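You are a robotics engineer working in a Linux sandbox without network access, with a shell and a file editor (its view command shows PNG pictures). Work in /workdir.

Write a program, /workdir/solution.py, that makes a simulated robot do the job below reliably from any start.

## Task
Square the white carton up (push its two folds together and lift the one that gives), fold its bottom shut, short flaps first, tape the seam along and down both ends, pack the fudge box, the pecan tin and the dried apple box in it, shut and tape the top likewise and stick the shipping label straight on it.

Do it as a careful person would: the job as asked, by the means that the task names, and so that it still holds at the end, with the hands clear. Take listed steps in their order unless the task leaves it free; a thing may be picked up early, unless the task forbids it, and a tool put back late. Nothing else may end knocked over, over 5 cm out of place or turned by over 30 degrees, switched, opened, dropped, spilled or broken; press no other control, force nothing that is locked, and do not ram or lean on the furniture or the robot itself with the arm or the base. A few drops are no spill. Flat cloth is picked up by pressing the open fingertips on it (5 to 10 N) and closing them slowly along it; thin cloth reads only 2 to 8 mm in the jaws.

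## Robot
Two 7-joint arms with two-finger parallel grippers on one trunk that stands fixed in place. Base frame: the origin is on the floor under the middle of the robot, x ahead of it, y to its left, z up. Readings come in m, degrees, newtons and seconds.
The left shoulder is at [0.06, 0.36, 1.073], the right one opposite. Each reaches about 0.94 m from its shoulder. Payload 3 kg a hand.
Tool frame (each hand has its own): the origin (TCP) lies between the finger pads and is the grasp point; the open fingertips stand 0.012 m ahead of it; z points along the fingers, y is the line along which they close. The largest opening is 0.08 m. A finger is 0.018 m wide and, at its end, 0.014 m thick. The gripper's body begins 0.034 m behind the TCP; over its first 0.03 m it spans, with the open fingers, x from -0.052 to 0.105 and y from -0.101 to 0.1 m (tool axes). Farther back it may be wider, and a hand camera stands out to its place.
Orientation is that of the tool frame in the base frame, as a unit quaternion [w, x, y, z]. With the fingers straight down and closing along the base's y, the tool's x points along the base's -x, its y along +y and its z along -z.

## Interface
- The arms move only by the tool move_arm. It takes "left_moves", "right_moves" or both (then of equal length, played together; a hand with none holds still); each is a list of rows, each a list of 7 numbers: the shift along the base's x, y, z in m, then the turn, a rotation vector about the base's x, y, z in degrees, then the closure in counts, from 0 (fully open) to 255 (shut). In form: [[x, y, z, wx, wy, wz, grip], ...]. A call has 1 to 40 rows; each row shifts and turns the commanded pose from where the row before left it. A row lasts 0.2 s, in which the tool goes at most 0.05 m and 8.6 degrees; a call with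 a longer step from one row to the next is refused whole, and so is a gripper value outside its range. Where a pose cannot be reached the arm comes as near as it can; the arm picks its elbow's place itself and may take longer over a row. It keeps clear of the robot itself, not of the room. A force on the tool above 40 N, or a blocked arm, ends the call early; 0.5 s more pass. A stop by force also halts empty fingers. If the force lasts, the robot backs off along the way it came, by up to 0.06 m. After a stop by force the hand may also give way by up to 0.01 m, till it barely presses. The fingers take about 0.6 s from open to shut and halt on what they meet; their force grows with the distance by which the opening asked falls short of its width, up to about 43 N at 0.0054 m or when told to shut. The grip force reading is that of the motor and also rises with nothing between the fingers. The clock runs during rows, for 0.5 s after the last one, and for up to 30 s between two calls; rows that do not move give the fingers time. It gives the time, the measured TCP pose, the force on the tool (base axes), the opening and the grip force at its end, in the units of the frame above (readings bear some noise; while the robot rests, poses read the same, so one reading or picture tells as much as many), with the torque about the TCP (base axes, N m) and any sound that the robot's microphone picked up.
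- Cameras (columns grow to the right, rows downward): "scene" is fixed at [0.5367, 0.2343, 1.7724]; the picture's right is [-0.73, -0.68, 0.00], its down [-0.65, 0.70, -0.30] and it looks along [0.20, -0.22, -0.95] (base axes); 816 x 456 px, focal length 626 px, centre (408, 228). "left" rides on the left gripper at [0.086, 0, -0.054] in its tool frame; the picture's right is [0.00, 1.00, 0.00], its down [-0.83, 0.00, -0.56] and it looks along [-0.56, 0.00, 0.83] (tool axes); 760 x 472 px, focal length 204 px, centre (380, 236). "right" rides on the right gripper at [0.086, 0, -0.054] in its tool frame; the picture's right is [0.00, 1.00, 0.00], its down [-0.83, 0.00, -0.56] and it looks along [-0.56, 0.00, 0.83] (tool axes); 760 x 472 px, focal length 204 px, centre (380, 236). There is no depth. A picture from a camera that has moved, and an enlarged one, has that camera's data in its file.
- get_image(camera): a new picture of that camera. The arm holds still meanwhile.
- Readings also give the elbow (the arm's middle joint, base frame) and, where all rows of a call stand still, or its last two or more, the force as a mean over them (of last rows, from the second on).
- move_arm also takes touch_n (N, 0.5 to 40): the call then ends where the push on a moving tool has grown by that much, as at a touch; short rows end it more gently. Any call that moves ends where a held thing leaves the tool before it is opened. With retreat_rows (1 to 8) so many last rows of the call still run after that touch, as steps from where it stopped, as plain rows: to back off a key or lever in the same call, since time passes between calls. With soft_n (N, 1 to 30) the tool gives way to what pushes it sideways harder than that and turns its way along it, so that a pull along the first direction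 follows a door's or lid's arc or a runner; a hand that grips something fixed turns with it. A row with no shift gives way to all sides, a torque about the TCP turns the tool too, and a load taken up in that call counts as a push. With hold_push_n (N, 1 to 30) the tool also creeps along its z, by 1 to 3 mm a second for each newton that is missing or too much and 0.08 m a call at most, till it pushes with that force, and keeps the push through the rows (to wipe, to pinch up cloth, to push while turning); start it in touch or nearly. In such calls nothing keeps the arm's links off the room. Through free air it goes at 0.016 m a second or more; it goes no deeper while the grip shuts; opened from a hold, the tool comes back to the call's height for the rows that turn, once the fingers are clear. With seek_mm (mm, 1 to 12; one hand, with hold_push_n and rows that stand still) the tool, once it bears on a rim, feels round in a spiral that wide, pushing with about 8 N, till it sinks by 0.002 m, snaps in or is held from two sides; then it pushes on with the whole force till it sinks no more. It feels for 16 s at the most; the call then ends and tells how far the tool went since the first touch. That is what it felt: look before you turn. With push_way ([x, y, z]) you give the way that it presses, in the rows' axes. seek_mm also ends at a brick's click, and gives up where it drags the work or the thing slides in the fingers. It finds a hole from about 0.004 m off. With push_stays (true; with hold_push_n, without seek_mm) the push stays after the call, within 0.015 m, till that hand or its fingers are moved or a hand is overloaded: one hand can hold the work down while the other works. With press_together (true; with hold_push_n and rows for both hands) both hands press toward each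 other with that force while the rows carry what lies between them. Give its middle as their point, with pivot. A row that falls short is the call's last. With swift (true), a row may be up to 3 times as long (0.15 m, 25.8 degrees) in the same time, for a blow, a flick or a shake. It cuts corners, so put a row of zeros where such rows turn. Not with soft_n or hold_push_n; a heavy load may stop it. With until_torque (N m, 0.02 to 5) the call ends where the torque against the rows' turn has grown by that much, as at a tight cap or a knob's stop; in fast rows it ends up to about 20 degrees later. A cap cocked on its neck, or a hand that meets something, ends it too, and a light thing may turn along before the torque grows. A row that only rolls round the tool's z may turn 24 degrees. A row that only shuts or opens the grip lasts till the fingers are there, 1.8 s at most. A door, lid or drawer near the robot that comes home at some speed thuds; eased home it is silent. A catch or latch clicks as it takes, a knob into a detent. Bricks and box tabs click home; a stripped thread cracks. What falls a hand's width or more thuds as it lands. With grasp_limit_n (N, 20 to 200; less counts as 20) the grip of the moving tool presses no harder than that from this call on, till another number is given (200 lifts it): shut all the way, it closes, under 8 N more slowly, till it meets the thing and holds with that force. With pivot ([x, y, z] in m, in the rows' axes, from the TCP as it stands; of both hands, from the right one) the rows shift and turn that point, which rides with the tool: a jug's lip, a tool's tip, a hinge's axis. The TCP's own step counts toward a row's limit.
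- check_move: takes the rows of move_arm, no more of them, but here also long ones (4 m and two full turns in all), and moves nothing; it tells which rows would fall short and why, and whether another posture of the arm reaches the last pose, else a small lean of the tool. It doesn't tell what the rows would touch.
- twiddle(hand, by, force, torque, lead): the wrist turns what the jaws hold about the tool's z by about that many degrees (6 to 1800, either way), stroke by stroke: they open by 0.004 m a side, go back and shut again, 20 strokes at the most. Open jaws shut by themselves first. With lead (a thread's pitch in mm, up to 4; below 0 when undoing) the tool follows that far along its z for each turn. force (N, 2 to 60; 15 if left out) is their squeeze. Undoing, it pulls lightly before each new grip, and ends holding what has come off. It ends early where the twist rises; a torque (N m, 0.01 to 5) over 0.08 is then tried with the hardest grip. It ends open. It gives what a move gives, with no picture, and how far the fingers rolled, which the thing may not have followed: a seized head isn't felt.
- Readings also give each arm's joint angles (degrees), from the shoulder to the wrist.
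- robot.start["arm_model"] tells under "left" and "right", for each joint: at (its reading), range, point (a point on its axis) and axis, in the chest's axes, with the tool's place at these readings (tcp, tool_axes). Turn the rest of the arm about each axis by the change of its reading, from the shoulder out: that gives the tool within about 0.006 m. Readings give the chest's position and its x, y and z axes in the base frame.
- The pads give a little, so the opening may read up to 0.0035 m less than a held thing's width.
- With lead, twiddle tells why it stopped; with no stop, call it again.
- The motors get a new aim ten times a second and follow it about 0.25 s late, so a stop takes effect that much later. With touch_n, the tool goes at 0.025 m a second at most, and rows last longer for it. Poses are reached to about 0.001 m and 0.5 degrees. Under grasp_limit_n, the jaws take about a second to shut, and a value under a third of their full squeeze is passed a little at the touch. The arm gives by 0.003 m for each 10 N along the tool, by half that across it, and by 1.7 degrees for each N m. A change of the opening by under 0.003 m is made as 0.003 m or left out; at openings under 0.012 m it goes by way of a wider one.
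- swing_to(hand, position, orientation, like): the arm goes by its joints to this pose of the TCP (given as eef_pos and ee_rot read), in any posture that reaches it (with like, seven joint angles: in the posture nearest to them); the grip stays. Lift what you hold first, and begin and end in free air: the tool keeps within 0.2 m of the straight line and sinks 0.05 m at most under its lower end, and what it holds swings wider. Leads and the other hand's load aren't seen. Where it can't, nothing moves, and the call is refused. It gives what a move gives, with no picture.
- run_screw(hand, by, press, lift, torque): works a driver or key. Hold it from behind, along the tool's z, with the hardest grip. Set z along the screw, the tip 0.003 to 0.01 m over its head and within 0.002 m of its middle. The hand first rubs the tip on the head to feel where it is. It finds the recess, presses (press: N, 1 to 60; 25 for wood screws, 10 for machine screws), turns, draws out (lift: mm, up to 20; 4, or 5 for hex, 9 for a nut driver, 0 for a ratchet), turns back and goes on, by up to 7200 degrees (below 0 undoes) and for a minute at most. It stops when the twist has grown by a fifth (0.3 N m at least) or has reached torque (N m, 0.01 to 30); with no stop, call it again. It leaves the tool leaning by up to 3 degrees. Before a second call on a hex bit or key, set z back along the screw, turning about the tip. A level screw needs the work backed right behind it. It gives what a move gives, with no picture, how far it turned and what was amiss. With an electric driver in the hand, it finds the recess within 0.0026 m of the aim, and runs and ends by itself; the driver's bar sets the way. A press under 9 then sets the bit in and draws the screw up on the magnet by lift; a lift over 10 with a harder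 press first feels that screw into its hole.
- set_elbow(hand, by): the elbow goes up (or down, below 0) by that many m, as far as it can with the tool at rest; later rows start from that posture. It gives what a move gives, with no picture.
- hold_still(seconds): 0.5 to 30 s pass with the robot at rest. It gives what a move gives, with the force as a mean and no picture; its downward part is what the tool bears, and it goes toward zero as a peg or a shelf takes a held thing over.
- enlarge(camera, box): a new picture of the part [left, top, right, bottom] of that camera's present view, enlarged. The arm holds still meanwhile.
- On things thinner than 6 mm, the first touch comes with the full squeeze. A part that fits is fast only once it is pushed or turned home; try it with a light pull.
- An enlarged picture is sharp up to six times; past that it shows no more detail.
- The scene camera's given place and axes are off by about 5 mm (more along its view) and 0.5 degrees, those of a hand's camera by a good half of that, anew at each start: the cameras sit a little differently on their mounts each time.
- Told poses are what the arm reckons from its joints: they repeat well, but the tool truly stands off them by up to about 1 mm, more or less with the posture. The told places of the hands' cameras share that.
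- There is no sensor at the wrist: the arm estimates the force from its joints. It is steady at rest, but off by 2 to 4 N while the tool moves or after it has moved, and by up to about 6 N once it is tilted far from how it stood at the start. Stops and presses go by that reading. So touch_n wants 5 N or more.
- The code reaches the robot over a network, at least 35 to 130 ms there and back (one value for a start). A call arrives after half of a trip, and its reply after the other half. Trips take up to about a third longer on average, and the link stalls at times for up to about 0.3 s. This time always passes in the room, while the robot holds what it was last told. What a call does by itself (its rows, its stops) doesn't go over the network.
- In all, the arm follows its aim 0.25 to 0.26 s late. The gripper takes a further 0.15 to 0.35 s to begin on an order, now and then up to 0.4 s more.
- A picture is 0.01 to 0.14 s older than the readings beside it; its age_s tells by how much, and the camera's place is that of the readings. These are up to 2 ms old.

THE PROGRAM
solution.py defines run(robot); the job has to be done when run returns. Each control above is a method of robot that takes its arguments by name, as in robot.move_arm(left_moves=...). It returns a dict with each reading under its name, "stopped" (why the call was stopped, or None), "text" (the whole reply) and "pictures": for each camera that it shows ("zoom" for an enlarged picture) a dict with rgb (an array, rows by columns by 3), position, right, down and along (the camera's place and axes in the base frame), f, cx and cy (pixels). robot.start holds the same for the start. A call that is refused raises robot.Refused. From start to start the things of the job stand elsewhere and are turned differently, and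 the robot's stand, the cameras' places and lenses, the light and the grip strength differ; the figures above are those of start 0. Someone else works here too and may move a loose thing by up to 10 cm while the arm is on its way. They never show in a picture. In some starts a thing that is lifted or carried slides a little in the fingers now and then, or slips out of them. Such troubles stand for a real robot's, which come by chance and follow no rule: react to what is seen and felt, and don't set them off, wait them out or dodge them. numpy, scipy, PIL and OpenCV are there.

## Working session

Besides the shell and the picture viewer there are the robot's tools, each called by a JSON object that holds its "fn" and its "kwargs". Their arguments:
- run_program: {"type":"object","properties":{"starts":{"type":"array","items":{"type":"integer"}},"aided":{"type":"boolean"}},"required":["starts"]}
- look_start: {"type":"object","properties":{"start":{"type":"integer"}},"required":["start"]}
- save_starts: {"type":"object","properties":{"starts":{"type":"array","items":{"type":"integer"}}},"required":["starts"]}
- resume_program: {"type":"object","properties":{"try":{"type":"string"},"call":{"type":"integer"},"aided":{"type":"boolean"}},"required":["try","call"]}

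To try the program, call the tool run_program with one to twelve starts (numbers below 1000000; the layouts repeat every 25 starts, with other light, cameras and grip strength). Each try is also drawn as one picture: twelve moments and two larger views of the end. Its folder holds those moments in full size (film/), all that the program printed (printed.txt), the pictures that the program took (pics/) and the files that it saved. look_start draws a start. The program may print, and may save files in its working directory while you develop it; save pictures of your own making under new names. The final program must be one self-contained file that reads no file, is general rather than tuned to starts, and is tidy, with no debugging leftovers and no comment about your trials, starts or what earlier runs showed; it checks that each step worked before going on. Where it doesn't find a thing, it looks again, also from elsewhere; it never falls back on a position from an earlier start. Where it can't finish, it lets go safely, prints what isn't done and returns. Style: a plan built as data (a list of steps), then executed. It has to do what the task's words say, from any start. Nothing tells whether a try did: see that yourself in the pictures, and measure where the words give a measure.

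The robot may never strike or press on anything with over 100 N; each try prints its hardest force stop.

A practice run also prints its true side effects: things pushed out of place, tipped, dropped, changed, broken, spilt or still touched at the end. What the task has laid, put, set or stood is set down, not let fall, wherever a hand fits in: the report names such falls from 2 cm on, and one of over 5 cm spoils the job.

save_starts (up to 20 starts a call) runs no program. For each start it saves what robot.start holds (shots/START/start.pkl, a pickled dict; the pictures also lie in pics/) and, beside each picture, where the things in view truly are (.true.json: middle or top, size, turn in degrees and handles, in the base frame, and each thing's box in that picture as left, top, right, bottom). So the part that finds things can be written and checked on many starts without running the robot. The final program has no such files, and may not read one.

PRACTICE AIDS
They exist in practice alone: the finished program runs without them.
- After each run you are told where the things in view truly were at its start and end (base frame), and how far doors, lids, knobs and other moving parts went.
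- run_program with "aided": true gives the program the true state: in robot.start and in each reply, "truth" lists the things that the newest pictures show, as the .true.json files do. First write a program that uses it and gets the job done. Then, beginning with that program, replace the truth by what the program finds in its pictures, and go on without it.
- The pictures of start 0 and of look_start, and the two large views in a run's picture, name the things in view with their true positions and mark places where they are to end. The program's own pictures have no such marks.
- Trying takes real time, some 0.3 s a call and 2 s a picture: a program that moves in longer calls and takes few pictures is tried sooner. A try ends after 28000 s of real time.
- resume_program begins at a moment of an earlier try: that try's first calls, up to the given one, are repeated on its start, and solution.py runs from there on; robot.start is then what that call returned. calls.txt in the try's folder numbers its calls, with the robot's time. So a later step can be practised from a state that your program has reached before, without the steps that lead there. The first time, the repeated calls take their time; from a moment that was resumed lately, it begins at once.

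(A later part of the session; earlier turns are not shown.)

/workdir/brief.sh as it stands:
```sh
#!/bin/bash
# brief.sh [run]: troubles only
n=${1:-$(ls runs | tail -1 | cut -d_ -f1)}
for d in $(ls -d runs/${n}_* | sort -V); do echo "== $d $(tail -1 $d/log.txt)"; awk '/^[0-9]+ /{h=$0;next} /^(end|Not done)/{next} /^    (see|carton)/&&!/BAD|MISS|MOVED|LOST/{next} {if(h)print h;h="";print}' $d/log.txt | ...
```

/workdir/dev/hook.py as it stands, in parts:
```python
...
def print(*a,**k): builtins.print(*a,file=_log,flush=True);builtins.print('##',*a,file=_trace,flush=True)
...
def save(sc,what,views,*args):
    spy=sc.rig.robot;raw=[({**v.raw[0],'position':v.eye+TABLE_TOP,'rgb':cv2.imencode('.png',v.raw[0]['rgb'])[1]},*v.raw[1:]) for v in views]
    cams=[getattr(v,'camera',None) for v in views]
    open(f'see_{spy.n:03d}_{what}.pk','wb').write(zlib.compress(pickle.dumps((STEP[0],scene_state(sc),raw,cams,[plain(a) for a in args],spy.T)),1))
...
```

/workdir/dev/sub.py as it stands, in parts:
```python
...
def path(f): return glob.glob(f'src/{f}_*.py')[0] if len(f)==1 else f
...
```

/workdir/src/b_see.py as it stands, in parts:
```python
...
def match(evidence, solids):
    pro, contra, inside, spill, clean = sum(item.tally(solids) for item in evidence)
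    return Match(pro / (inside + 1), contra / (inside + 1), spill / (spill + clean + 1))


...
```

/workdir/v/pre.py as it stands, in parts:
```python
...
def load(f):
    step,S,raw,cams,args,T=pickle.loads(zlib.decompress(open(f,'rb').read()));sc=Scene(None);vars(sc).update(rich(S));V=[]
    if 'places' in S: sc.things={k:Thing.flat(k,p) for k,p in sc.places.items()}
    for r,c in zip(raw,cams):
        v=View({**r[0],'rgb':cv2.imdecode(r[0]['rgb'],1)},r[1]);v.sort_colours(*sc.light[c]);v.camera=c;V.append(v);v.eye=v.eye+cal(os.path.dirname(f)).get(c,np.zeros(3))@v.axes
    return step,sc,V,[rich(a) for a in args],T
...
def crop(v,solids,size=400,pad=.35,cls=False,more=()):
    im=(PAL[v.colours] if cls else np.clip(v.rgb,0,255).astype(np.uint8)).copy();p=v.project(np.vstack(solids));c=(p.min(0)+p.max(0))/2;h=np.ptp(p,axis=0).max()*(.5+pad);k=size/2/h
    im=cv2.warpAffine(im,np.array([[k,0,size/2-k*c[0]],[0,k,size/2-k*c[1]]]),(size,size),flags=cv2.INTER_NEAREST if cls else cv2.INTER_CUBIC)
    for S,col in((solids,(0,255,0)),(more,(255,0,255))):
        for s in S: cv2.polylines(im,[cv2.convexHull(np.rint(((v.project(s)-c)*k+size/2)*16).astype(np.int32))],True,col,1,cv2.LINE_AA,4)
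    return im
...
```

{"fn": "run_program", "kwargs": {"starts": [1,3], "aided": true}}

```text
start 1: the program ran to its end; ended at 1129 s after 627 calls; force stops 2, the hardest at 45 N; side effects: none; picture: runs/057_start1/film.png
truly, at the start (base frame, m): fudge box middle [0.624, -0.191, 0.758], turned -143.0 degrees; white carton inside top [0.709, 0.248, 0.818], turned -92.0 degrees; pecan tin middle [0.819, -0.345, 0.771], turned 78.0 degrees; dried apple box middle [0.624, -0.34, 0.76], turned -170.0 degrees; shipping label middle [0.768, -0.2, 0.815], turned -109.0 degrees; label feeder middle [0.792, -0.209, 0.777], turned -109.0 degrees; white carton left bottom flap middle [0.67, 0.284, 0.748], turned to 0.0 degrees (shut 90.0, open 0.0); white carton front bottom flap middle [0.665, 0.249, 0.742], turned to 0.0 degrees (shut 90.0, open 0.0); white carton left wall middle [0.755, 0.282, 0.748], turned to 2.0 degrees (shut 90.0, open 0.0); white carton back bottom flap middle [0.66, 0.1, 0.751], turned to 0.0 degrees (shut 90.0, open 0.0); white carton right bottom flap middle [0.663, 0.064, 0.744], turned to -0.0 degrees (shut 90.0, open 0.0); white carton left top flap middle [0.84, 0.279, 0.748], turned to 0.0 degrees (shut 90.0, open 0.0); white carton right wall middle [0.748, 0.061, 0.744], turned to 2.0 degrees (shut 90.0, open 0.0); white carton back wall middle [0.749, 0.097, 0.751], turned to 178.0 degrees (shut 90.0, open 0.0); white carton front top flap middle [0.842, 0.244, 0.742], turned to 0.0 degrees (shut 90.0, open 0.0)
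truly, at the end (base frame, m): white carton middle [0.732, 0.137, 0.792], turned -92.0 degrees; shipping label middle [0.628, 0.144, 0.845], turned -3.0 degrees; white carton left top flap middle [0.659, 0.209, 0.839], turned to 89.9 degrees (shut 90.0, open 0.0); white carton right top flap middle [0.652, 0.062, 0.839], turned to 89.9 degrees (shut 90.0, open 0.0); white carton left wall middle [0.659, 0.248, 0.792], turned to 87.4 degrees (shut 90.0, open 0.0); white carton right wall middle [0.652, 0.024, 0.792], turned to 87.4 degrees (shut 90.0, open 0.0); white carton front top flap middle [0.694, 0.138, 0.843], turned to 90.2 degrees (shut 90.0, open 0.0); white carton back top flap middle [0.617, 0.134, 0.843], turned to 90.2 degrees (shut 90.0, open 0.0); blue tape gun middle [0.882, 0.468, 0.769], turned -21.0 degrees; label feeder middle [0.792, -0.209, 0.777], turned -109.0 degrees; white carton back wall middle [0.578, 0.135, 0.792], turned to 92.6 degrees (shut 90.0, open 0.0); white carton front bottom flap middle [0.694, 0.138, 0.742], turned to 90.0 degrees (shut 90.0, open 0.0); white carton back bottom flap middle [0.617, 0.134, 0.742], turned to 90.0 degrees (shut 90.0, open 0.0)
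truly, parts that move: white carton left bottom flap turns from 90 (shut) to 0 (open) degrees: 0 at the start, 0 to 108.5 on the way, 89.7 at the end; white carton front bottom flap turns from 90 (shut) to 0 (open) degrees: 0 at the start, -3.9 to 90.3 on the way, 90 at the end; white carton left wall turns from 90 (shut) to 0 (open) degrees: 2 at the start, 2 to 88.1 on the way, 87.4 at the end; white carton back bottom flap turns from 90 (shut) to 0 (open) degrees: 0 at the start, -1.4 to 90.3 on the way, 90 at the end; white carton right bottom flap turns from 90 (shut) to 0 (open) degrees: -0 at the start, -0 to 106.3 on the way, 89.7 at the end; white carton left top flap turns from 90 (shut) to 0 (open) degrees: 0 at the start, -127 to 101 on the way, 89.9 at the end; white carton right wall turns from 90 (shut) to 0 (open) degrees: 2 at the start, 2 to 88.1 on the way, 87.4 at the end; white carton back wall turns from 90 (shut) to 0 (open) degrees: 178 at the start, 91.9 to 178 on the way, 92.6 at the end

start 3: the program ran to its end; ended at 1255 s after 629 calls; force stops 2, the hardest at 40 N; side effects: none; picture: runs/057_start3/film.png
truly, at the start (base frame, m): fudge box middle [0.703, -0.184, 0.758], turned -90.0 degrees; white carton inside top [0.608, 0.314, 0.818], turned -81.0 degrees; pecan tin middle [0.62, -0.035, 0.771], turned -77.0 degrees; dried apple box middle [0.596, -0.154, 0.76], turned 66.0 degrees; shipping label middle [0.79, -0.132, 0.815], turned -90.0 degrees; white carton left bottom flap middle [0.563, 0.342, 0.748], turned to 0.0 degrees (shut 90.0, open 0.0); white carton front bottom flap middle [0.565, 0.307, 0.742], turned to 0.0 degrees (shut 90.0, open 0.0); white carton left wall middle [0.647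, 0.355, 0.748], turned to 2.0 degrees (shut 90.0, open 0.0); white carton back bottom flap middle [0.587, 0.159, 0.751], turned to 0.0 degrees (shut 90.0, open 0.0); white carton back wall middle [0.675, 0.172, 0.751], turned to 178.0 degrees (shut 90.0, open 0.0); white carton left top flap middle [0.731, 0.368, 0.748], turned to 0.0 degrees (shut 90.0, open 0.0); white carton front top flap middle [0.74, 0.333, 0.742], turned to 0.0 degrees (shut 90.0, open 0.0); white carton right bottom flap middle [0.596, 0.125, 0.744], turned to -0.0 degrees (shut 90.0, open 0.0); white carton back top flap middle [0.763, 0.185, 0.751], turned to 0.0 degrees (shut 90.0, open 0.0); label feeder middle [0.816, -0.132, 0.777], turned -90.0 degrees; leaflet middle [0.983, 0.249, 0.873], turned -78.0 degrees
truly, at the end (base frame, m): white carton middle [0.745, 0.138, 0.792], turned -92.0 degrees; shipping label middle [0.64, 0.154, 0.845], turned -2.0 degrees; white carton left top flap middle [0.672, 0.211, 0.839], turned to 89.8 degrees (shut 90.0, open 0.0); white carton left wall middle [0.672, 0.249, 0.792], turned to 87.4 degrees (shut 90.0, open 0.0); white carton right top flap middle [0.664, 0.064, 0.839], turned to 89.8 degrees (shut 90.0, open 0.0); white carton right wall middle [0.664, 0.025, 0.792], turned to 87.4 degrees (shut 90.0, open 0.0); white carton front top flap middle [0.707, 0.139, 0.843], turned to 90.1 degrees (shut 90.0, open 0.0); white carton back top flap middle [0.629, 0.135, 0.843], turned to 90.1 degrees (shut 90.0, open 0.0); label feeder middle [0.816, -0.132, 0.777], turned -90.0 degrees; white carton back wall middle [0.591, 0.137, 0.792], turned to 92.6 degrees (shut 90.0, open 0.0); leaflet middle [0.983, 0.249, 0.873], turned -78.0 degrees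; blue tape gun middle [0.766, 0.643, 0.769], turned -18.0 degrees
truly, parts that move: white carton left bottom flap turns from 90 (shut) to 0 (open) degrees: 0 at the start, 0 to 110.9 on the way, 89.7 at the end; white carton front bottom flap turns from 90 (shut) to 0 (open) degrees: 0 at the start, -3.5 to 90.3 on the way, 90 at the end; white carton left wall turns from 90 (shut) to 0 (open) degrees: 2 at the start, 2 to 89.3 on the way, 87.4 at the end; white carton back bottom flap turns from 90 (shut) to 0 (open) degrees: 0 at the start, -1.2 to 90.3 on the way, 90 at the end; white carton back wall turns from 90 (shut) to 0 (open) degrees: 178 at the start, 90.7 to 178 on the way, 92.6 at the end; white carton left top flap turns from 90 (shut) to 0 (open) degrees: 0 at the start, -126.4 to 101.1 on the way, 89.8 at the end; white carton front top flap turns from 90 (shut) to 0 (open) degrees: 0 at the start, -36.4 to 90.3 on the way, 90.1 at the end; white carton right bottom flap turns from 90 (shut) to 0 (open) degrees: -0 at the start, -0 to 107.4 on the way, 89.7 at the end
```

```bash
cd /workdir && ./brief.sh 057; grep -E "^[0-9]+ " runs/057_start1/log.txt | tr '\n' ';'
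```

```text
== runs/057_start1 end @627 1129s
2 square the carton up @18 35s
   ! 22 49s mo square_up:1408 |l p[760 293 42] w30.2 F[2 -1 -1] q[-37 72 43 77 20 59 62] |r p[751 -11 157] w30.2 F[-1 -2 0] q[28 48 -6 74 28 52 100] stopped in row 29 (left hand): the force on the tool passed i
   TROUBLE 22 Trouble('a move was stopped (stopped in row 29 (left hand): the force on the tool passed its limit at 43 N (the readings are from after the stop); the commanded pose is now the measured one)')
Could not square the carton up: a move was stopped (stopped in row 29 (left hand): the force on the tool passed its limit at 43 N (the readings are from after the stop); the commanded pose is now the measured o
2 square the carton up @34 61s
   ! 38 80s mo square_up:1408 |l p[759 291 42] w30.2 F[2 -0 -0] q[-40 75 49 78 13 57 65] |r p[750 -11 156] w30.4 F[-1 -1 0] q[16 48 12 75 12 49 107] stopped in row 30 (left hand): the force on the tool passed i
   TROUBLE 38 Trouble('a move was stopped (stopped in row 30 (left hand): the force on the tool passed its limit at 45 N (the readings are from after the stop); the commanded pose is now the measured one)')
Could not square the carton up: a move was stopped (stopped in row 30 (left hand): the force on the tool passed its limit at 45 N (the readings are from after the stop); the commanded pose is now the measured o
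4 fold the bottom's short flaps @74 144s
    carton 81 [0.673 0.137 3.08 ] [87 -1 0 60 106]  err [6 3 4 -3 -2 2 -2 -1] [0.51 0.   0.  ] BAD
8 tape the other half of the bottom @160 301s
   TROUBLE 201 Trouble('the tape has not stuck')
Could not tape the other half of the bottom: the tape has not stuck.
8 tape the other half of the bottom @208 378s
   TROUBLE 248 Trouble('the tape has not stuck')
Could not tape the other half of the bottom: the tape has not stuck.
8 tape the other half of the bottom @255 451s
   ! 290 515s mo travel:1083<carry:1263 |l p[831 529 66] w0.0 F[1 -0 -2] q[-34 61 25 75 9 33 108] stopped in row 8 (left hand): the held thing left the tool; the commanded pose is now the measured one
   TROUBLE 290 Trouble('a move was stopped (stopped in row 8 (left hand): the held thing left the tool; the commanded pose is now the measured one)')
Could not tape the other half of the bottom: a move was stopped (stopped in row 8 (left hand): the held thing left the tool; the commanded pose is now the measured one).
    see 306 tape gun [-0 2 -0]  [0. 0. 0. 0.] MOVED [-47 9] -15 LOST? c[0.851 0.517 0.769] size[0.307 0.125 0.058]
20 tape the other half of the top @537 955s
   ! 576 1025s mo travel:1083<carry:1263 |l p[810 592 60] w0.0 F[1 -0 -1] q[-38 66 25 64 10 50 90] stopped in row 8 (left hand): the held thing left the tool; the commanded pose is now the measured one
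   TROUBLE 576 Trouble('a move was stopped (stopped in row 8 (left hand): the held thing left the tool; the commanded pose is now the measured one)')
Could not tape the other half of the top: a move was stopped (stopped in row 8 (left hand): the held thing left the tool; the commanded pose is now the measured one).
    see 592 tape gun [-1 4 1]  [0. 0. 0. 0.] MOVED [-43 -19] 9 LOST? c[0.815 0.526 0.769] size[0.307 0.125 0.058]
22 put the tape gun back @616 1107s
The carton is packed, taped and labelled.
== runs/057_start3 end @629 1254s
4 fold the bottom's short flaps @64 151s
    carton 71 [0.655 0.136 2.811] [87 -1 -0 61 107]  err [7 2 5 -4 -4 0 -4 -2] [0.55 0.   0.01] BAD
20 tape the other half of the top @366 723s
   TROUBLE 406 Trouble('the tape has not stuck')
Could not tape the other half of the top: the tape has not stuck.
20 tape the other half of the top @413 800s
   TROUBLE 452 Trouble('the tape has not stuck')
Could not tape the other half of the top: the tape has not stuck.
20 tape the other half of the top @459 876s
   TROUBLE 496 Trouble('the tape has not stuck')
Could not tape the other half of the top: the tape has not stuck.
21 stick the label on @540 1017s
   ! 548 1042s mo label:1700 |r p[636 85 134] w0.0 F[1 3 3] q[-18 64 59 104 6 14 -173] stopped in row 24 (right hand): the held thing left the tool; the commanded pose is now the measured one
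   TROUBLE 548 Trouble('a move was stopped (stopped in row 24 (right hand): the held thing left the tool; the commanded pose is now the measured one)')
Could not stick the label on: a move was stopped (stopped in row 24 (right hand): the held thing left the tool; the commanded pose is now the measured one).
21 stick the label on @557 1054s
    see 559 label feeder MISSED BAD  LOST? c[ 0.816 -0.132  0.777] size[0.12  0.118 0.075]
   ! 572 1104s mo label:1712 |l p[636 100 121] w39.6 F[-1 -1 -0] q[-20 38 41 116 33 29 73] stopped in row 22 (left hand): the force on the tool passed its limit at 40 N (the readings are from after the stop); t
   TROUBLE 572 Trouble('a move was stopped (stopped in row 22 (left hand): the force on the tool passed its limit at 40 N (the readings are from after the stop); the commanded pose is now the measured one)')
Could not stick the label on: a move was stopped (stopped in row 22 (left hand): the force on the tool passed its limit at 40 N (the readings are from after the stop); the commanded pose is now the measured one
21 stick the label on @581 1112s
    see 583 label feeder MISSED BAD  LOST? c[ 0.816 -0.132  0.777] size[0.12  0.118 0.075]
   ! 598 1177s mo label:1712 |l p[639 183 121] w5.0 F[0 -2 1] q[-26 34 38 118 35 36 65] stopped in row 37 (left hand): the force on the tool passed its limit at 40 N (the readings are from after the stop); the 
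   TROUBLE 598 Trouble('a move was stopped (stopped in row 37 (left hand): the force on the tool passed its limit at 40 N (the readings are from after the stop); the commanded pose is now the measured one)')
Could not stick the label on: a move was stopped (stopped in row 37 (left hand): the force on the tool passed its limit at 40 N (the readings are from after the stop); the commanded pose is now the measured one
21 stick the label on @607 1184s
    see 609 label feeder MISSED BAD  LOST? c[ 0.816 -0.132  0.777] size[0.12  0.118 0.075]
22 put the tape gun back @628 1254s
The carton is packed, taped and labelled.
01:39:24
0 find the things @0 0s;1 make room @5 3s;2 square the carton up @18 35s;1 make room @33 61s;2 square the carton up @34 61s;1 make room @48 90s;2 square the carton up @49 90s;3 stand it bottom up @63 124s;4 fold the bottom's short flaps @74 144s;5 fold the bottom's long flaps @87 169s;6 tape one half of the bottom @105 197s;7 turn the carton round @148 273s;8 tape the other half of the bottom @160 301s;8 tape the other half of the bottom @208 378s;8 tape the other half of the bottom @255 451s;8 tape the other half of the bottom @309 532s;9 lay the carton on its side @363 625s;10 stand it on its bottom @372 642s;11 spread the top's short flaps @383 662s;12 spread the top's long flaps @391 677s;13 pack the fudge box @401 694s;14 pack the pecan tin @417 729s;15 pack the dried apple box @432 763s;16 fold the top's short flaps @447 794s;17 fold the top's long flaps @459 819s;18 tape one half of the top @477 850s;19 turn the carton round again @525 927s;20 tape the other half of the top @537 955s;20 tape the other half of the top @595 1042s;21 stick the label on @596 1042s;22 put the tape gun back @616 1107s;
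```

View /workdir/runs/057_start1/film.png

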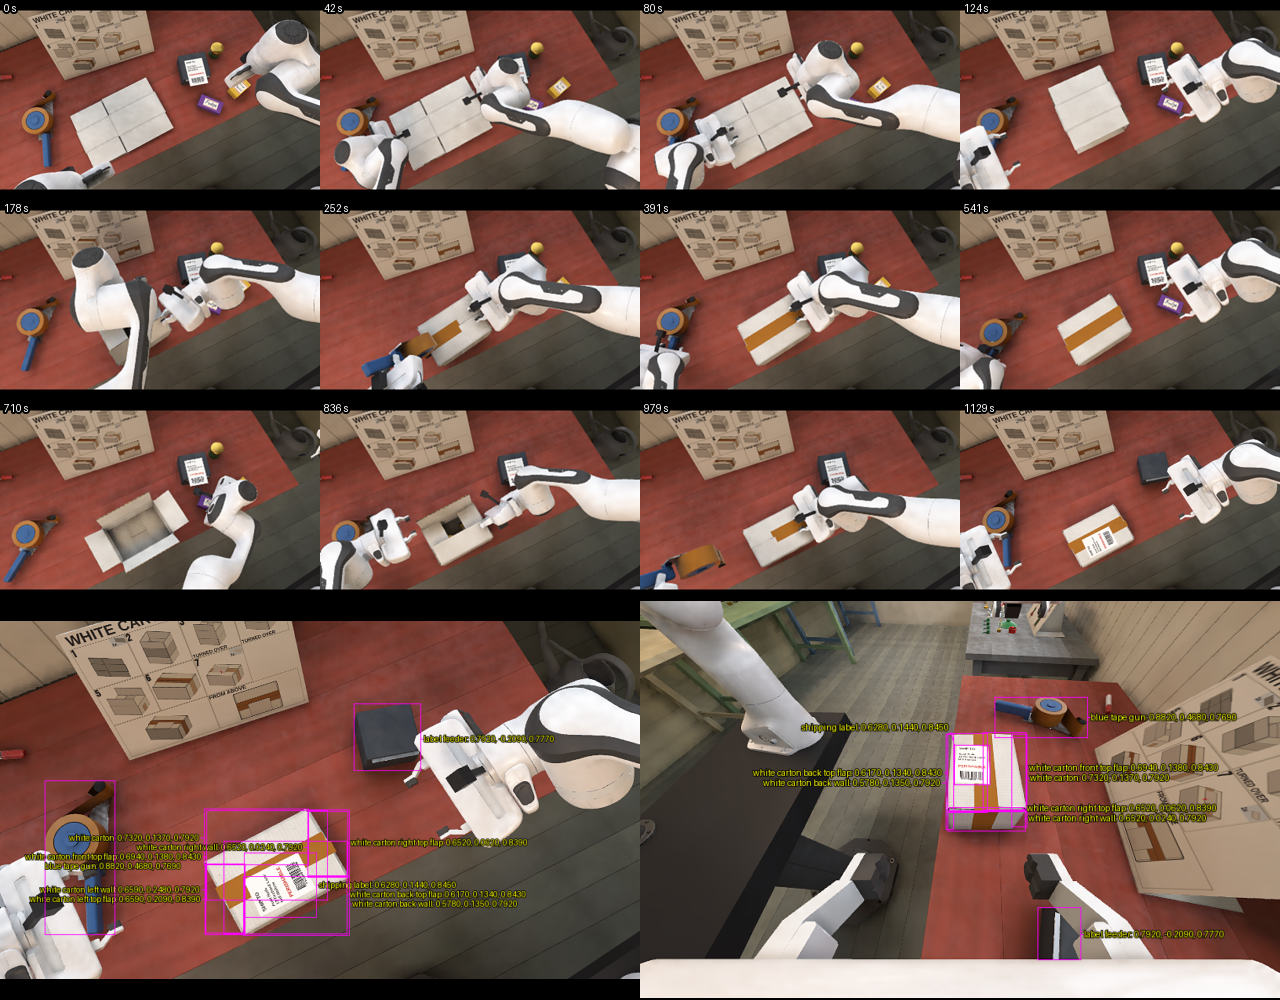

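```bash
cd /workdir && ls -l --time-style=+%T runs/057_start1/ck_{0,6,9,18,22}.pkl runs/057_start3/ck_{0,6,9,18,22}.pkl runs/057_start1/film.png runs/057_start3/film.png | awk '{print $6,$7}'; nproc; sed -n '/^## 2 square/,/^## 3 stand/p' runs/057_start1/trace.txt | grep -E "square_up" | cut -c1-230 | head -30; sed -n '/^## 2 square/,/^## 3 stand/p' runs/057_start3/trace.txt | cut -c1-230 | head -8
```

```text
00:40:39 runs/057_start1/ck_0.pkl
01:18:06 runs/057_start1/ck_18.pkl
01:31:44 runs/057_start1/ck_22.pkl
00:48:16 runs/057_start1/ck_6.pkl
01:08:43 runs/057_start1/ck_9.pkl
00:00:00 runs/057_start1/film.png
00:40:37 runs/057_start3/ck_0.pkl
01:04:58 runs/057_start3/ck_18.pkl
01:37:55 runs/057_start3/ck_22.pkl
00:47:46 runs/057_start3/ck_6.pkl
00:56:12 runs/057_start3/ck_9.pkl
00:00:00 runs/057_start3/film.png
2
19 37s mo travel:1083<square_up:1405 |l p[758 382 33] w30.2 F[2 -0 0] q[-24 55 23 86 1 46 78] |r p[744 -37 36] w30.2 F[-1 -2 0] q[25 57 -4 76 32 42 92] 
20 39s mo square_up:1406 |l p[758 381 15] w30.2 F[1 0 0] q[-24 57 22 85 1 45 77] |r p[744 -38 17] w30.2 F[-2 -1 1] q[25 60 -3 75 32 41 92] 
21 42s mo square_up:1407 |l p[758 366 17] w30.2 F[2 6 3] q[-22 56 22 86 1 44 78] |r p[745 -20 36] w30.2 F[-2 -10 -1] q[27 59 -4 74 32 43 94] 
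22 49s mo square_up:1408 |l p[760 293 42] w30.2 F[2 -1 -1] q[-37 72 43 77 20 59 62] |r p[751 -11 157] w30.2 F[-1 -2 0] q[28 48 -6 74 28 52 100] 
##    ! 22 49s mo square_up:1408 |l p[760 293 42] w30.2 F[2 -1 -1] q[-37 72 43 77 20 59 62] |r p[751 -11 157] w30.2 F[-1 -2 0] q[28 48 -6 74 28 52 100] stopped in row 29 (left hand): the force on the tool passed its limit at 43 N 
35 68s mo travel:1083<square_up:1405 |l p[758 384 35] w30.2 F[0 1 -0] q[-28 56 28 86 -5 46 81] |r p[744 -39 36] w30.4 F[-1 -1 0] q[12 58 14 78 12 38 102] 
36 69s mo square_up:1406 |l p[758 384 15] w30.2 F[1 -1 2] q[-28 58 27 85 -5 44 80] |r p[744 -39 16] w30.4 F[-2 -2 1] q[13 60 13 77 12 37 101] 
37 73s mo square_up:1407 |l p[758 367 17] w30.4 F[3 5 4] q[-27 58 28 86 -6 44 82] |r p[745 -20 35] w30.4 F[-2 -8 -0] q[15 59 13 75 12 39 104] 
38 80s mo square_up:1408 |l p[759 291 42] w30.2 F[2 -0 -0] q[-40 75 49 78 13 57 65] |r p[750 -11 156] w30.4 F[-1 -1 0] q[16 48 12 75 12 49 107] 
##    ! 38 80s mo square_up:1408 |l p[759 291 42] w30.2 F[2 -0 -0] q[-40 75 49 78 13 57 65] |r p[750 -11 156] w30.4 F[-1 -1 0] q[16 48 12 75 12 49 107] stopped in row 30 (left hand): the force on the tool passed its limit at 45 N 
50 96s mo travel:1083<square_up:1405 |l p[762 384 32] w29.9 F[2 0 0] q[-32 59 34 85 -12 46 85] |r p[748 -38 37] w29.9 F[-1 -2 -0] q[17 58 7 76 20 40 98] 
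51 97s mo square_up:1406 |l p[762 384 14] w30.2 F[-1 0 6] q[-31 61 33 83 -12 46 84] |r p[748 -38 17] w29.9 F[-0 -1 3] q[17 60 7 75 20 39 97] 
52 101s mo square_up:1407 |l p[762 369 15] w29.9 F[1 9 3] q[-30 61 32 84 -12 44 86] |r p[750 -23 37] w29.9 F[-2 -12 -0] q[19 59 6 73 19 41 100] 
53 107s mo square_up:1408 |l p[758 260 31] w29.9 F[3 7 -0] q[-41 80 53 78 8 54 68] |r p[751 -0 162] w29.9 F[-1 -4 7] q[21 48 5 74 18 51 105] 
54 108s mo square_up:1409 |r p[752 0 162] w69.7 F[0 -4 6] q[21 48 5 74 19 50 105] 
55 110s mo square_up:1410 |r p[752 0 162] w69.9 F[-3 -5 19] q[21 49 5 73 19 50 105] 
56 113s mo square_up:1411 |l p[650 267 98] w0.0 F[1 2 -1] q[-68 74 65 120 18 29 62] |r p[752 1 162] w69.9 F[-4 -4 20] q[21 49 5 73 19 50 105] 
57 118s mo square_up:1412 |l p[704 187 98] w0.0 F[-2 2 -3] q[-56 98 74 123 5 -27 75] |r p[754 -1 162] w69.4 F[3 -5 19] q[21 49 5 73 19 50 105] 
58 121s mo square_up:1413 |l p[633 268 98] w0.0 F[2 0 -2] q[-74 81 67 125 3 25 71] |r p[754 0 162] w69.4 F[3 -4 18] q[21 49 5 73 19 50 105] 
59 122s mo square_up:1414 |r p[750 -10 183] w69.9 F[-2 -2 -0] q[20 46 5 75 19 52 104] 
## 2 square the carton up @39 98s
40 100s sw travel:1083<square_up:1405 |l p[705 380 300] w80.0 F[-1 -2 -3] q[-35 32 21 92 51 85 58] 
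41 102s mo travel:1083<square_up:1405 |l p[632 457 32] w30.0 F[-1 -3 0] q[-22 36 9 116 28 33 61] |r p[696 39 36] w32.4 F[-1 1 -0] q[13 59 21 78 2 39 103] 
42 104s mo square_up:1406 |l p[632 457 15] w29.8 F[-1 -4 5] q[-22 38 9 115 28 32 60] |r p[696 39 17] w29.4 F[-0 1 1] q[14 61 21 77 2 38 102] 
43 107s mo square_up:1407 |l p[635 443 15] w30.0 F[-4 8 2] q[-20 38 10 116 28 30 62] |r p[696 55 37] w29.4 F[1 -8 0] q[15 60 20 76 2 40 104] 
44 115s mo square_up:1408 |l p[654 316 32] w30.0 F[-2 5 -2] q[-40 52 33 109 52 48 39] |r p[695 58 162] w29.4 F[2 -2 10] q[14 47 21 79 4 49 106] 
45 116s mo square_up:1409 |r p[696 58 163] w69.0 F[4 -0 9] q[14 47 21 79 5 48 107] 
46 117s mo square_up:1410 |r p[697 58 162] w69.0 F[3 -2 21] q[14 48 21 79 5 49 106] 
```

```bash
cd /workdir && ls runs/057_start1/ | head -80 | tr '\n' ' '; ls runs/057_start1/pics | grep png | tr '\n' ' '; head -5 runs/057_start1/calls.txt; sed -n '/^## 8 tape/,/TROUBLE/p' runs/057_start1/trace.txt | cut -c1-170 | head -45
```

```text
calls.txt ck_0.pkl ck_1.pkl ck_10.pkl ck_11.pkl ck_12.pkl ck_13.pkl ck_14.pkl ck_15.pkl ck_16.pkl ck_17.pkl ck_18.pkl ck_19.pkl ck_2.pkl ck_20.pkl ck_21.pkl ck_22.pkl ck_3.pkl ck_4.pkl ck_5.pkl ck_6.pkl ck_7.pkl ck_8.pkl ck_9.pkl film film.png log.txt pics printed.txt rows.pkl see_003_dried.pk see_003_flat.pk see_003_fudge.pk see_003_label.pk see_003_pecan.pk see_003_tape.pk see_009_tape.pk see_033_carton.pk see_048_carton.pk see_062_carton.pk see_073_carton.pk see_081_carton.pk see_086_carton.pk see_104_carton.pk see_108_carton.pk see_112_carton.pk see_114_tape.pk see_147_carton.pk see_159_carton.pk see_165_carton.pk see_167_tape.pk see_201_carton.pk see_208_carton.pk see_213_carton.pk see_215_tape.pk see_248_carton.pk see_255_carton.pk see_260_carton.pk see_262_tape.pk see_300_carton.pk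 see_303_tape.pk see_306_tape.pk see_309_carton.pk see_311_tape.pk see_324_carton.pk see_326_tape.pk see_362_carton.pk see_371_carton.pk see_382_carton.pk see_390_carton.pk see_400_carton.pk see_404_fudge.pk see_413_fudge.pk see_416_carton.pk see_419_pecan.pk see_428_pecan.pk see_431_carton.pk see_434_dried.pk see_443_dried.pk see_446_carton.pk 000_left.png 000_right.png 000_scene.png 002_left.png 003_right.png 004_scene.png 005_zoom.png 010_left.png 021_zoom.png 029_zoom.png 040_left.png 041_right.png 042_zoom.png 050_zoom.png 059_left.png 060_right.png 061_zoom.png 078_left.png 079_right.png 080_zoom.png 091_left.png 092_right.png 093_zoom.png 102_left.png 108_right.png 109_zoom.png 127_left.png 128_right.png 130_zoom.png 133_left.png 137_left.png 140_left.png 176_left.png 177_right.png 178_zoom.png 190_left.png 191_right.png 192_zoom.png 197_left.png 199_left.png 236_left.png 237_right.png 238_zoom.png 243_left.png 244_right.png 249_left.png 251_left.png 286_left.png 287_right.png 288_zoom.png 293_left.png 294_right.png 300_left.png 302_left.png 333_zoom.png 341_left.png 342_right.png 344_left.png 345_right.png 347_left.png 348_right.png 350_left.png 351_right.png 353_left.png 367_left.png 369_left.png 406_left.png 407_right.png 408_zoom.png 416_left.png 417_right.png 418_zoom.png 427_left.png 428_right.png 429_zoom.png 436_left.png 437_right.png 438_zoom.png 446_left.png 447_right.png 448_zoom.png 451_left.png 461_left.png 463_left.png 464_right.png 465_zoom.png 467_right.png 477_right.png 479_left.png 480_right.png 481_zoom.png 483_right.png 492_right.png 495_left.png 496_right.png 497_zoom.png 503_left.png 508_right.png 509_zoom.png 526_left.png 527_right.png 528_zoom.png 531_left.png 535_left.png 537_left.png 576_left.png 577_right.png 578_zoom.png 588_left.png 589_right.png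 590_zoom.png 595_left.png 597_left.png 631_zoom.png 640_left.png 641_right.png 643_left.png 644_right.png 646_left.png 647_right.png 649_left.png 650_right.png 651_zoom.png 653_right.png 670_left.png 671_right.png 672_zoom.png 674_left.png 683_zoom.png 1 3.2 s move_arm
2 3.3 s get_image
3 3.6 s get_image
4 10.1 s get_image
5 10.1 s enlarge
## 8 tape the other half of the bottom @160 301s
161 306s mo hold_shut:1580<tape_half:1631 |r p[678 45 261] w79.8 F[-2 -2 1] q[17 32 10 93 64 52 70] 
162 307s mo hold_shut:1584<tape_half:1631 |r p[678 45 201] w29.9 F[-2 -2 -1] q[18 37 9 93 67 50 64] 
163 309s mo hold_shut:1585<tape_half:1631 |r p[679 46 193] w29.9 F[-2 -2 8] q[18 38 9 93 68 49 63] 
164 310s mo hold_shut:1588<tape_half:1631 |r p[679 46 192] w29.9 F[-2 -2 13] q[18 38 9 93 68 49 63] 
##     carton 165 [0.672 0.136 2.568] [87 90 90 90 90]  err [1 2 0 -0 -1 0 0 0] [0.71 0.   0.  ] 
166 314s mo travel:1083<approach:1230 |l p[831 533 144] w79.6 F[2 -0 -2] q[-31 52 21 78 15 38 108] |r p[679 46 192] w29.9 F[-2 -2 13] q[18 38 9 93 68 49 63] 
##     see 167 tape gun [-1 -0 0]  
168 316s mo take:1249<tape_half:1632 |l p[833 532 35] w59.5 F[1 1 0] q[-30 64 22 72 14 32 105] |r p[679 46 192] w29.9 F[-2 -2 13] q[18 38 9 93 68 49 63] 
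169 319s mo take:1251<tape_half:1632 |l p[833 532 34] w22.1 F[1 2 -2] q[-30 64 21 72 14 33 105] |r p[679 46 192] w29.9 F[-3 -2 13] q[18 38 9 93 68 49 63] 
170 320s mo take:1253<tape_half:1632 |l p[833 532 54] w22.1 F[1 0 -5] q[-30 62 21 73 14 34 106] |r p[679 46 192] w29.9 F[-2 -2 14] q[18 38 9 93 68 49 63] 
171 322s mo travel:1083<carry:1263 |l p[691 569 314] w22.1 F[1 -1 -6] q[-53 23 32 98 21 60 87] |r p[680 46 192] w29.9 F[-4 -2 12] q[18 38 9 93 68 49 63] 
172 326s mo roll_tape:1611<tape_half:1635 |l p[654 443 475] w22.1 F[2 -0 -8] q[-57 -18 43 128 97 36 -56] |r p[680 45 192] w29.9 F[-2 -2 13] q[18 38 9 93 68 49 63] 
173 328s mo roll_tape:1612<tape_half:1635 |l p[663 228 387] w22.1 F[3 -1 -6] q[-69 -15 83 124 135 14 -81] |r p[680 45 192] w29.9 F[-1 -2 13] q[18 38 9 93 68 49 63] 
174 329s mo feel:1596<roll_tape:1614 |l p[664 228 381] w22.1 F[3 0 -6] q[-72 -17 85 124 137 15 -82] |r p[680 45 192] w29.9 F[-2 -2 13] q[18 38 9 93 68 49 63] 
175 330s mo feel:1596<roll_tape:1614 |l p[663 229 380] w22.1 F[3 -0 -6] q[-72 -17 85 124 137 15 -82] |r p[680 45 192] w29.9 F[-2 -2 14] q[18 38 9 93 68 49 63] 
176 330s mo feel:1596<roll_tape:1614 |l p[663 229 378] w22.1 F[2 0 -6] q[-72 -17 85 124 138 15 -82] |r p[680 45 192] w29.9 F[-2 -2 13] q[18 38 9 93 68 49 63] 
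177 331s mo feel:1596<roll_tape:1614 |l p[663 229 376] w22.1 F[1 0 -7] q[-73 -18 86 124 138 16 -82] |r p[680 45 192] w29.9 F[-2 -2 13] q[18 38 9 93 68 49 63] 
178 332s mo feel:1596<roll_tape:1614 |l p[663 228 374] w21.8 F[1 -0 -5] q[-73 -18 86 124 138 16 -82] |r p[680 46 192] w29.9 F[-2 -2 13] q[18 38 9 93 68 49 63] 
179 333s mo feel:1596<roll_tape:1614 |l p[663 229 373] w21.8 F[2 -0 -2] q[-73 -18 86 125 139 16 -82] |r p[680 45 192] w29.9 F[-2 -2 13] q[18 38 9 93 68 49 63] 
180 333s mo feel:1596<roll_tape:1614 |l p[663 229 372] w21.8 F[2 0 1] q[-73 -18 86 125 139 17 -82] |r p[679 45 192] w29.9 F[-2 -2 13] q[18 38 9 93 68 49 63] 
181 339s mo roll_tape:1615<tape_half:1635 |l p[655 379 345] w21.8 F[2 -1 -2] q[-69 -8 63 134 126 36 -78] |r p[680 45 192] w29.9 F[-2 -2 13] q[18 38 9 93 68 49 63] 
182 345s mo roll_tape:1617<tape_half:1635 |l p[653 439 290] w22.1 F[2 -1 -6] q[-72 8 57 134 122 45 -81] |r p[680 46 192] w29.9 F[-4 -2 15] q[18 38 9 93 68 49 63] 
183 346s mo feel:1596<roll_tape:1619 |l p[653 438 291] w22.1 F[2 0 -7] q[-71 8 57 134 122 45 -81] |r p[680 46 192] w29.9 F[-3 -2 15] q[18 38 9 93 68 49 63] 
184 347s mo feel:1596<roll_tape:1619 |l p[653 436 291] w22.1 F[3 1 -7] q[-71 8 57 134 122 45 -81] |r p[680 45 192] w29.9 F[-3 -2 15] q[18 38 9 93 68 49 63] 
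185 347s mo feel:1596<roll_tape:1619 |l p[653 434 290] w22.1 F[2 1 -7] q[-71 8 57 134 122 45 -82] |r p[680 45 192] w29.9 F[-4 -2 15] q[18 38 9 93 68 49 63] 
186 348s mo feel:1596<roll_tape:1619 |l p[653 433 290] w22.1 F[2 2 -7] q[-71 8 57 134 123 44 -82] |r p[680 46 192] w29.9 F[-4 -2 15] q[18 38 9 93 68 49 63] 
187 349s mo feel:1596<roll_tape:1619 |l p[653 432 291] w22.1 F[2 4 -7] q[-71 7 57 134 123 44 -82] |r p[680 45 192] w29.9 F[-4 -2 15] q[18 38 9 93 68 49 63] 
188 351s mo roll_tape:1620<tape_half:1635 |l p[653 432 249] w22.1 F[2 3 -6] q[-70 17 56 133 124 42 -92] |r p[680 45 192] w29.9 F[-4 -2 14] q[18 38 9 93 68 49 63] 
189 355s mo roll_tape:1621<tape_half:1635 |l p[657 333 329] w22.1 F[2 3 -7] q[-59 -0 64 126 146 12 -118] |r p[680 46 192] w29.9 F[-2 -1 13] q[18 38 9 93 68 49 63] 
190 357s mo roll_tape:1622<tape_half:1635 |l p[656 373 329] w22.1 F[2 -1 -7] q[-60 -2 61 129 134 16 -107] |r p[680 46 192] w29.9 F[-2 -2 12] q[18 38 9 93 68 49 63] 
191 358s mo roll_tape:1623<tape_half:1635 |l p[652 460 472] w22.1 F[2 -0 -7] q[-60 -18 45 128 93 32 -61] |r p[680 45 192] w29.9 F[-2 -2 12] q[18 38 9 93 68 49 63] 
192 360s mo tape_half:1636 |l p[652 460 471] w22.1 F[2 0 -7] q[-60 -18 45 128 93 32 -61] |r p[678 46 254] w29.9 F[-2 -2 -3] q[18 33 9 93 65 52 69] 
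193 362s mo travel:1083<go_home:1096 |r p[600 -120 301] w79.6 F[-1 -2 -1] q[3 10 6 122 76 66 53] 
194 366s mo tape_half:1638 |l p[691 569 313] w22.1 F[2 -1 -5] q[-57 24 37 98 18 60 88] 
195 368s mo travel:1083<carry:1263 |l p[833 532 52] w22.1 F[2 0 -5] q[-32 63 24 73 12 34 106] 
196 369s mo set_down:1272<tape_half:1640 |l p[833 532 35] w22.1 F[2 0 -4] q[-32 65 23 72 12 32 106] 
197 370s mo set_down:1273<tape_half:1640 |l p[833 532 35] w60.1 F[2 0 -1] q[-32 65 23 72 12 32 106] 
198 372s mo set_down:1275<tape_half:1640 |l p[833 532 143] w60.1 F[2 0 -2] q[-34 52 24 77 11 38 110] 
199 374s mo travel:1083<go_home:1096 |l p[722 380 300] w80.1 F[2 -0 -2] q[-56 46 53 89 30 75 69] 
##     carton 201 [0.672 0.136 2.568] [87 90 90 90 90]  err [-0 -0 0 -0 0 0 0 0] [0.78 0.01 0.  ] 
##    TROUBLE 201 Trouble('the tape has not stuck')
## 8 tape the other half of the bottom @208 378s
209 381s mo hold_shut:1580<tape_half:1631 |r p[676 46 261] w79.6 F[-3 -3 -3] q[16 32 11 94 64 51 70] 
210 382s mo hold_shut:1584<tape_half:1631 |r p[677 45 201] w30.4 F[-2 -2 1] q[16 37 12 94 67 48 64] 
```

```bash
cd /workdir && cat mont.py; cat > v/crop.py <<'E'
import sys,os
from PIL import Image,ImageDraw
# crop.py out cols l t r b scale files
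a=sys.argv[1:];out,cols=a[0],int(a[1]);box=tuple(map(int,a[2:6]));k=float(a[6]);fs=a[7:]
w,h=int((box[2]-box[0])*k),int((box[3]-box[1])*k)
M=Image.new('RGB',(w*cols,h*((len(fs)+cols-1)//cols)))
for i,f in enumerate(fs):
    im=Image.open(f).convert('RGB').crop(box).resize((w,h),Image.LANCZOS);ImageDraw.Draw(im).text((3,3),f.split('/')[1][-7:]+' '+os.path.basename(f),fill=(255,255,0));M.paste(im,(i%cols*w,i//cols*h))
M.save(out)
E
cp v/crop.py crop.py; python3 crop.py v/a.png 4 260 130 500 330 1.6 runs/057_start1/pics/{176,236,286,341,406,576,640}_left.png $(for n in 351 406 452 496 539; do :; done); ls runs/057_start3/pics | grep left.png | tr '\n' ' '
```

```text
import sys,glob
from PIL import Image, ImageDraw
out=sys.argv[1]; cols=int(sys.argv[2]); fs=sys.argv[3:]
ims=[Image.open(f).convert('RGB') for f in fs]
w=max(i.width for i in ims);h=max(i.height for i in ims)
sc=min(1,1640/(w*cols))
w=int(w*sc);h=int(h*sc)
W=Image.new('RGB',(w*cols,h*((len(ims)+cols-1)//cols)))
for k,(i,f) in enumerate(zip(ims,fs)):
    i=i.resize((int(i.width*sc),int(i.height*sc)),Image.LANCZOS)
    ImageDraw.Draw(i).text((4,4),f.split('/')[-1],fill=(255,255,0))
    W.paste(i,((k%cols)*w,(k//cols)*h))
W.save(out)
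000_left.png 002_left.png 069_left.png 081_left.png 092_left.png 117_left.png 123_left.png 127_left.png 129_left.png 167_left.png 184_left.png 191_left.png 194_left.png 230_left.png 239_left.png 251_left.png 260_left.png 270_left.png 286_left.png 303_left.png 319_left.png 327_left.png 350_left.png 355_left.png 360_left.png 362_left.png 396_left.png 411_left.png 418_left.png 420_left.png 453_left.png 460_left.png 467_left.png 469_left.png 501_left.png 508_left.png 514_left.png 516_left.png 546_left.png 554_left.png 560_left.png 562_left.png 591_left.png 610_left.png 635_left.png 662_left.png 683_left.png 
```

View /workdir/v/a.png

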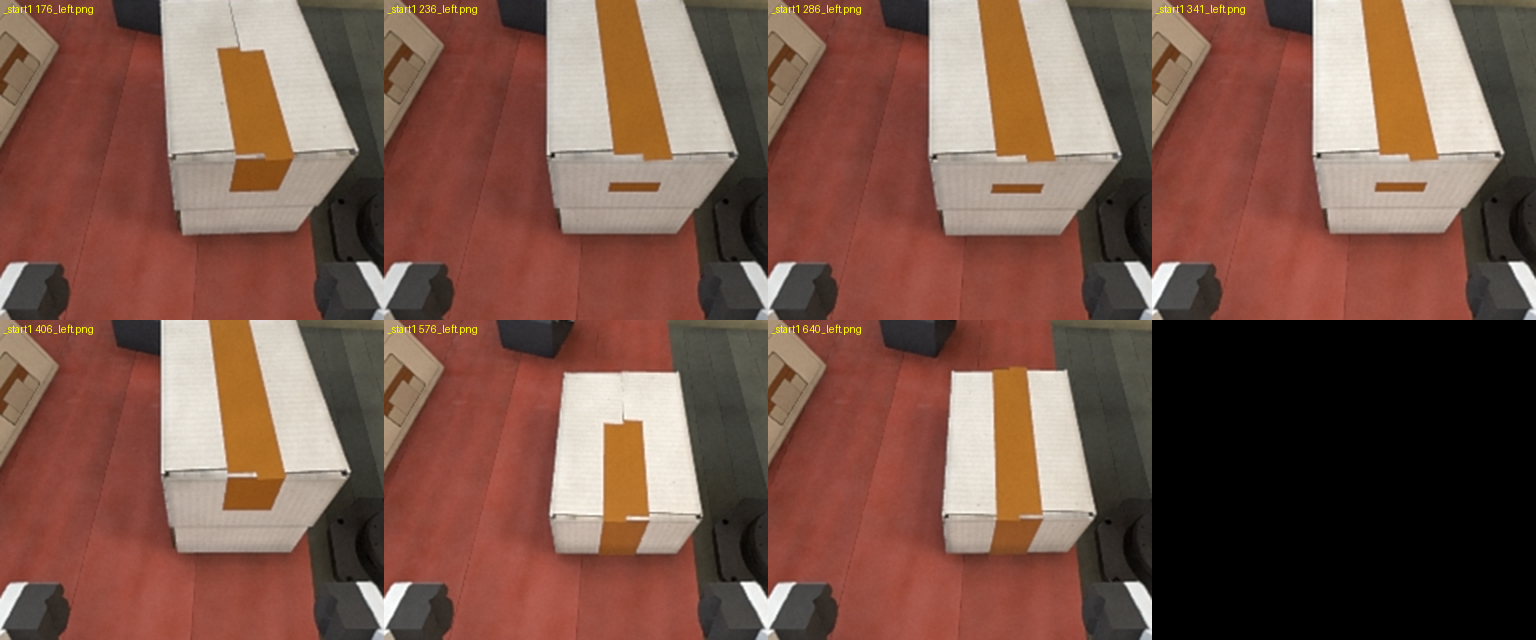

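```bash
cd /workdir && cat > v/tape.py <<'E'
import pickle,glob,re,os,numpy as np
from scipy.spatial.transform import Rotation as Ro
np.set_printoptions(precision=1,suppress=True,linewidth=200)
for d in sorted(glob.glob('runs/%s*'%os.environ.get('R','057'))):
    L=[l for l in open(d+'/trace.txt') if not l.startswith('##') or 'TROUBLE' in l or re.match(r'## \d+ ',l) or 'carton' in l[:16]]
    rows=iter(pickle.load(open(d+'/rows.pkl','rb'))[1]);out='';prev=''
    for l in L:
        if l.startswith('##'):
            if out and ('TROUBLE' in l or re.match(r'## \d+ ',l)): print(d[-7:],out,'FAIL' if 'TROUBLE' in l else 'ok');out=''
            continue
        if not re.match(r'\d+ \d+s',l): continue
        n,k,a,b=next(rows);who=l.split()[3]
        if 'roll_tape' in who:
            F=np.array(b['left_force'])
            if not out: F0=F;out=l.split()[0]+':';continue
            tag=who.split('<')[0][:4]+who.split('roll_tape:')[1][:4]
            out+=(' |' if tag!=prev else '')+' %.1f/%.0f'%(F[1]-F0[1],F[2]-F0[2]);prev=tag
E
python3 - < v/tape.py
```

```text
_start1 119: | -0.8/0 | 0.2/1 0.4/1 0.2/1 -0.4/1 -0.3/2 0.0/7 | -0.7/6 | -1.2/0 | -0.6/0 -0.1/1 0.5/-0 1.7/0 3.0/0 | 2.6/0 | 3.1/0 | -0.2/0 | -1.8/-1 ok
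_start1 172: | -0.9/2 | 0.8/2 0.1/2 0.4/2 0.4/1 -0.1/3 0.1/6 0.4/9 | -1.1/6 | -0.5/2 | 0.7/1 1.6/1 1.6/1 2.8/1 4.4/1 | 3.0/2 | 3.5/1 | -1.1/1 | 0.2/1 FAIL
_start1 220: | -1.3/1 | -1.3/1 -1.1/1 -1.1/2 -1.0/1 -0.9/3 0.0/8 | -1.4/6 | -1.4/0 | -0.9/0 -0.4/-0 0.2/0 -0.5/-0 1.7/0 | 0.4/0 | 1.2/2 | -2.4/0 | -1.4/0 FAIL
_start1 267: | -0.9/2 | -1.2/2 -1.0/2 -1.4/4 -0.2/8 -0.5/9 | -2.8/5 | -1.4/1 | -0.6/1 -1.0/0 -1.3/1 -1.2/0 -0.6/1 0.4/1 1.7/1 | -1.4/2 | -0.4/2 | -3.0/0 | -2.7/0 FAIL
_start1 331: | -0.6/0 | 0.6/0 1.0/1 0.7/0 0.5/0 0.2/2 0.2/6 -0.3/9 | -0.4/5 | 0.1/1 | 0.5/1 1.1/1 1.5/0 1.4/0 2.4/0 3.0/-0 4.1/-0 | 5.3/1 | 3.8/-1 | -0.6/0 | -0.7/-2 ok
_start1 491: | -0.3/1 | -1.3/2 -1.4/2 -0.2/1 -0.3/1 0.0/0 0.0/1 0.0/1 -0.7/1 -0.6/5 0.1/10 | -1.5/6 | -1.1/0 | -0.3/0 0.4/-0 -0.1/-1 -0.3/-0 1.6/-0 2.8/-0 | 3.0/0 | 3.2/-1 | -1.6/-0 | -0.8/-0 ok
_start1 549: | -0.3/-0 | -0.8/1 -0.5/1 0.0/1 0.4/0 1.3/-0 1.4/0 0.5/0 0.9/3 1.1/5 1.5/10 | -1.0/4 | -1.1/-1 | 0.2/-2 0.7/-2 1.0/-2 1.2/-1 2.5/-1 4.5/-0 | 2.8/0 | 3.5/-0 | -1.1/-0 | 0.0/-1 FAIL
_start3 109: | -1.6/-1 | -1.1/0 -0.4/-2 -2.6/-0 -1.9/-0 -0.6/4 0.6/10 | -1.2/6 | -1.9/-0 | -1.2/-2 -1.2/-1 -0.4/-1 0.4/-0 0.6/-1 1.9/1 | 2.9/1 | 3.6/4 | -2.1/2 | -1.9/-0 ok
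_start3 166: | 0.9/-1 | 1.2/1 -0.4/0 -1.2/-0 -0.1/-0 1.3/6 1.0/8 | 0.6/4 | -0.5/-4 | 0.7/-2 1.6/-1 2.9/-1 3.2/-1 2.7/-2 4.7/-1 | 6.5/-1 | 6.3/3 | -0.2/-2 | 3.5/-2 ok
_start3 323: | -1.1/0 | -1.9/-1 -1.5/1 -1.2/2 -1.6/2 -2.0/2 -1.7/2 -2.6/6 | -2.3/4 | -3.3/-1 | -2.4/-1 -3.1/0 -2.6/1 0.0/1 | 1.5/0 | 0.5/0 | -1.7/1 | -2.0/-1 ok
_start3 378: | 1.2/-0 | -0.5/-1 -1.0/1 -1.0/1 -0.5/1 -0.8/1 0.8/5 | -0.9/4 | -1.3/0 | 0.2/-1 -0.3/-1 0.7/-2 0.4/-1 3.9/-1 | 3.6/0 | 1.7/-0 | 0.0/0 | 0.3/-1 FAIL
_start3 425: | -1.4/1 | -0.4/2 0.1/2 -0.2/3 0.3/3 0.1/5 1.3/11 | -0.2/5 | -1.8/2 | 0.6/0 0.0/0 1.5/1 3.3/2 | 3.6/2 | 2.8/4 | 0.8/4 | -0.5/1 FAIL
_start3 471: | -1.1/1 | -0.2/0 0.1/1 -1.2/0 -1.7/2 -2.1/6 -0.4/9 | -0.8/4 | -3.7/0 | -3.3/0 -0.1/-0 | 2.1/1 | 1.3/0 | -2.0/-0 | -1.7/-1 FAIL
_start3 515: | 0.8/-0 | -0.6/1 0.8/0 2.0/3 1.5/8 | -1.7/5 | -0.6/-0 | 1.3/0 2.8/1 4.8/1 | 3.1/-0 | 5.1/3 | 0.2/3 | 0.9/1 ok
```

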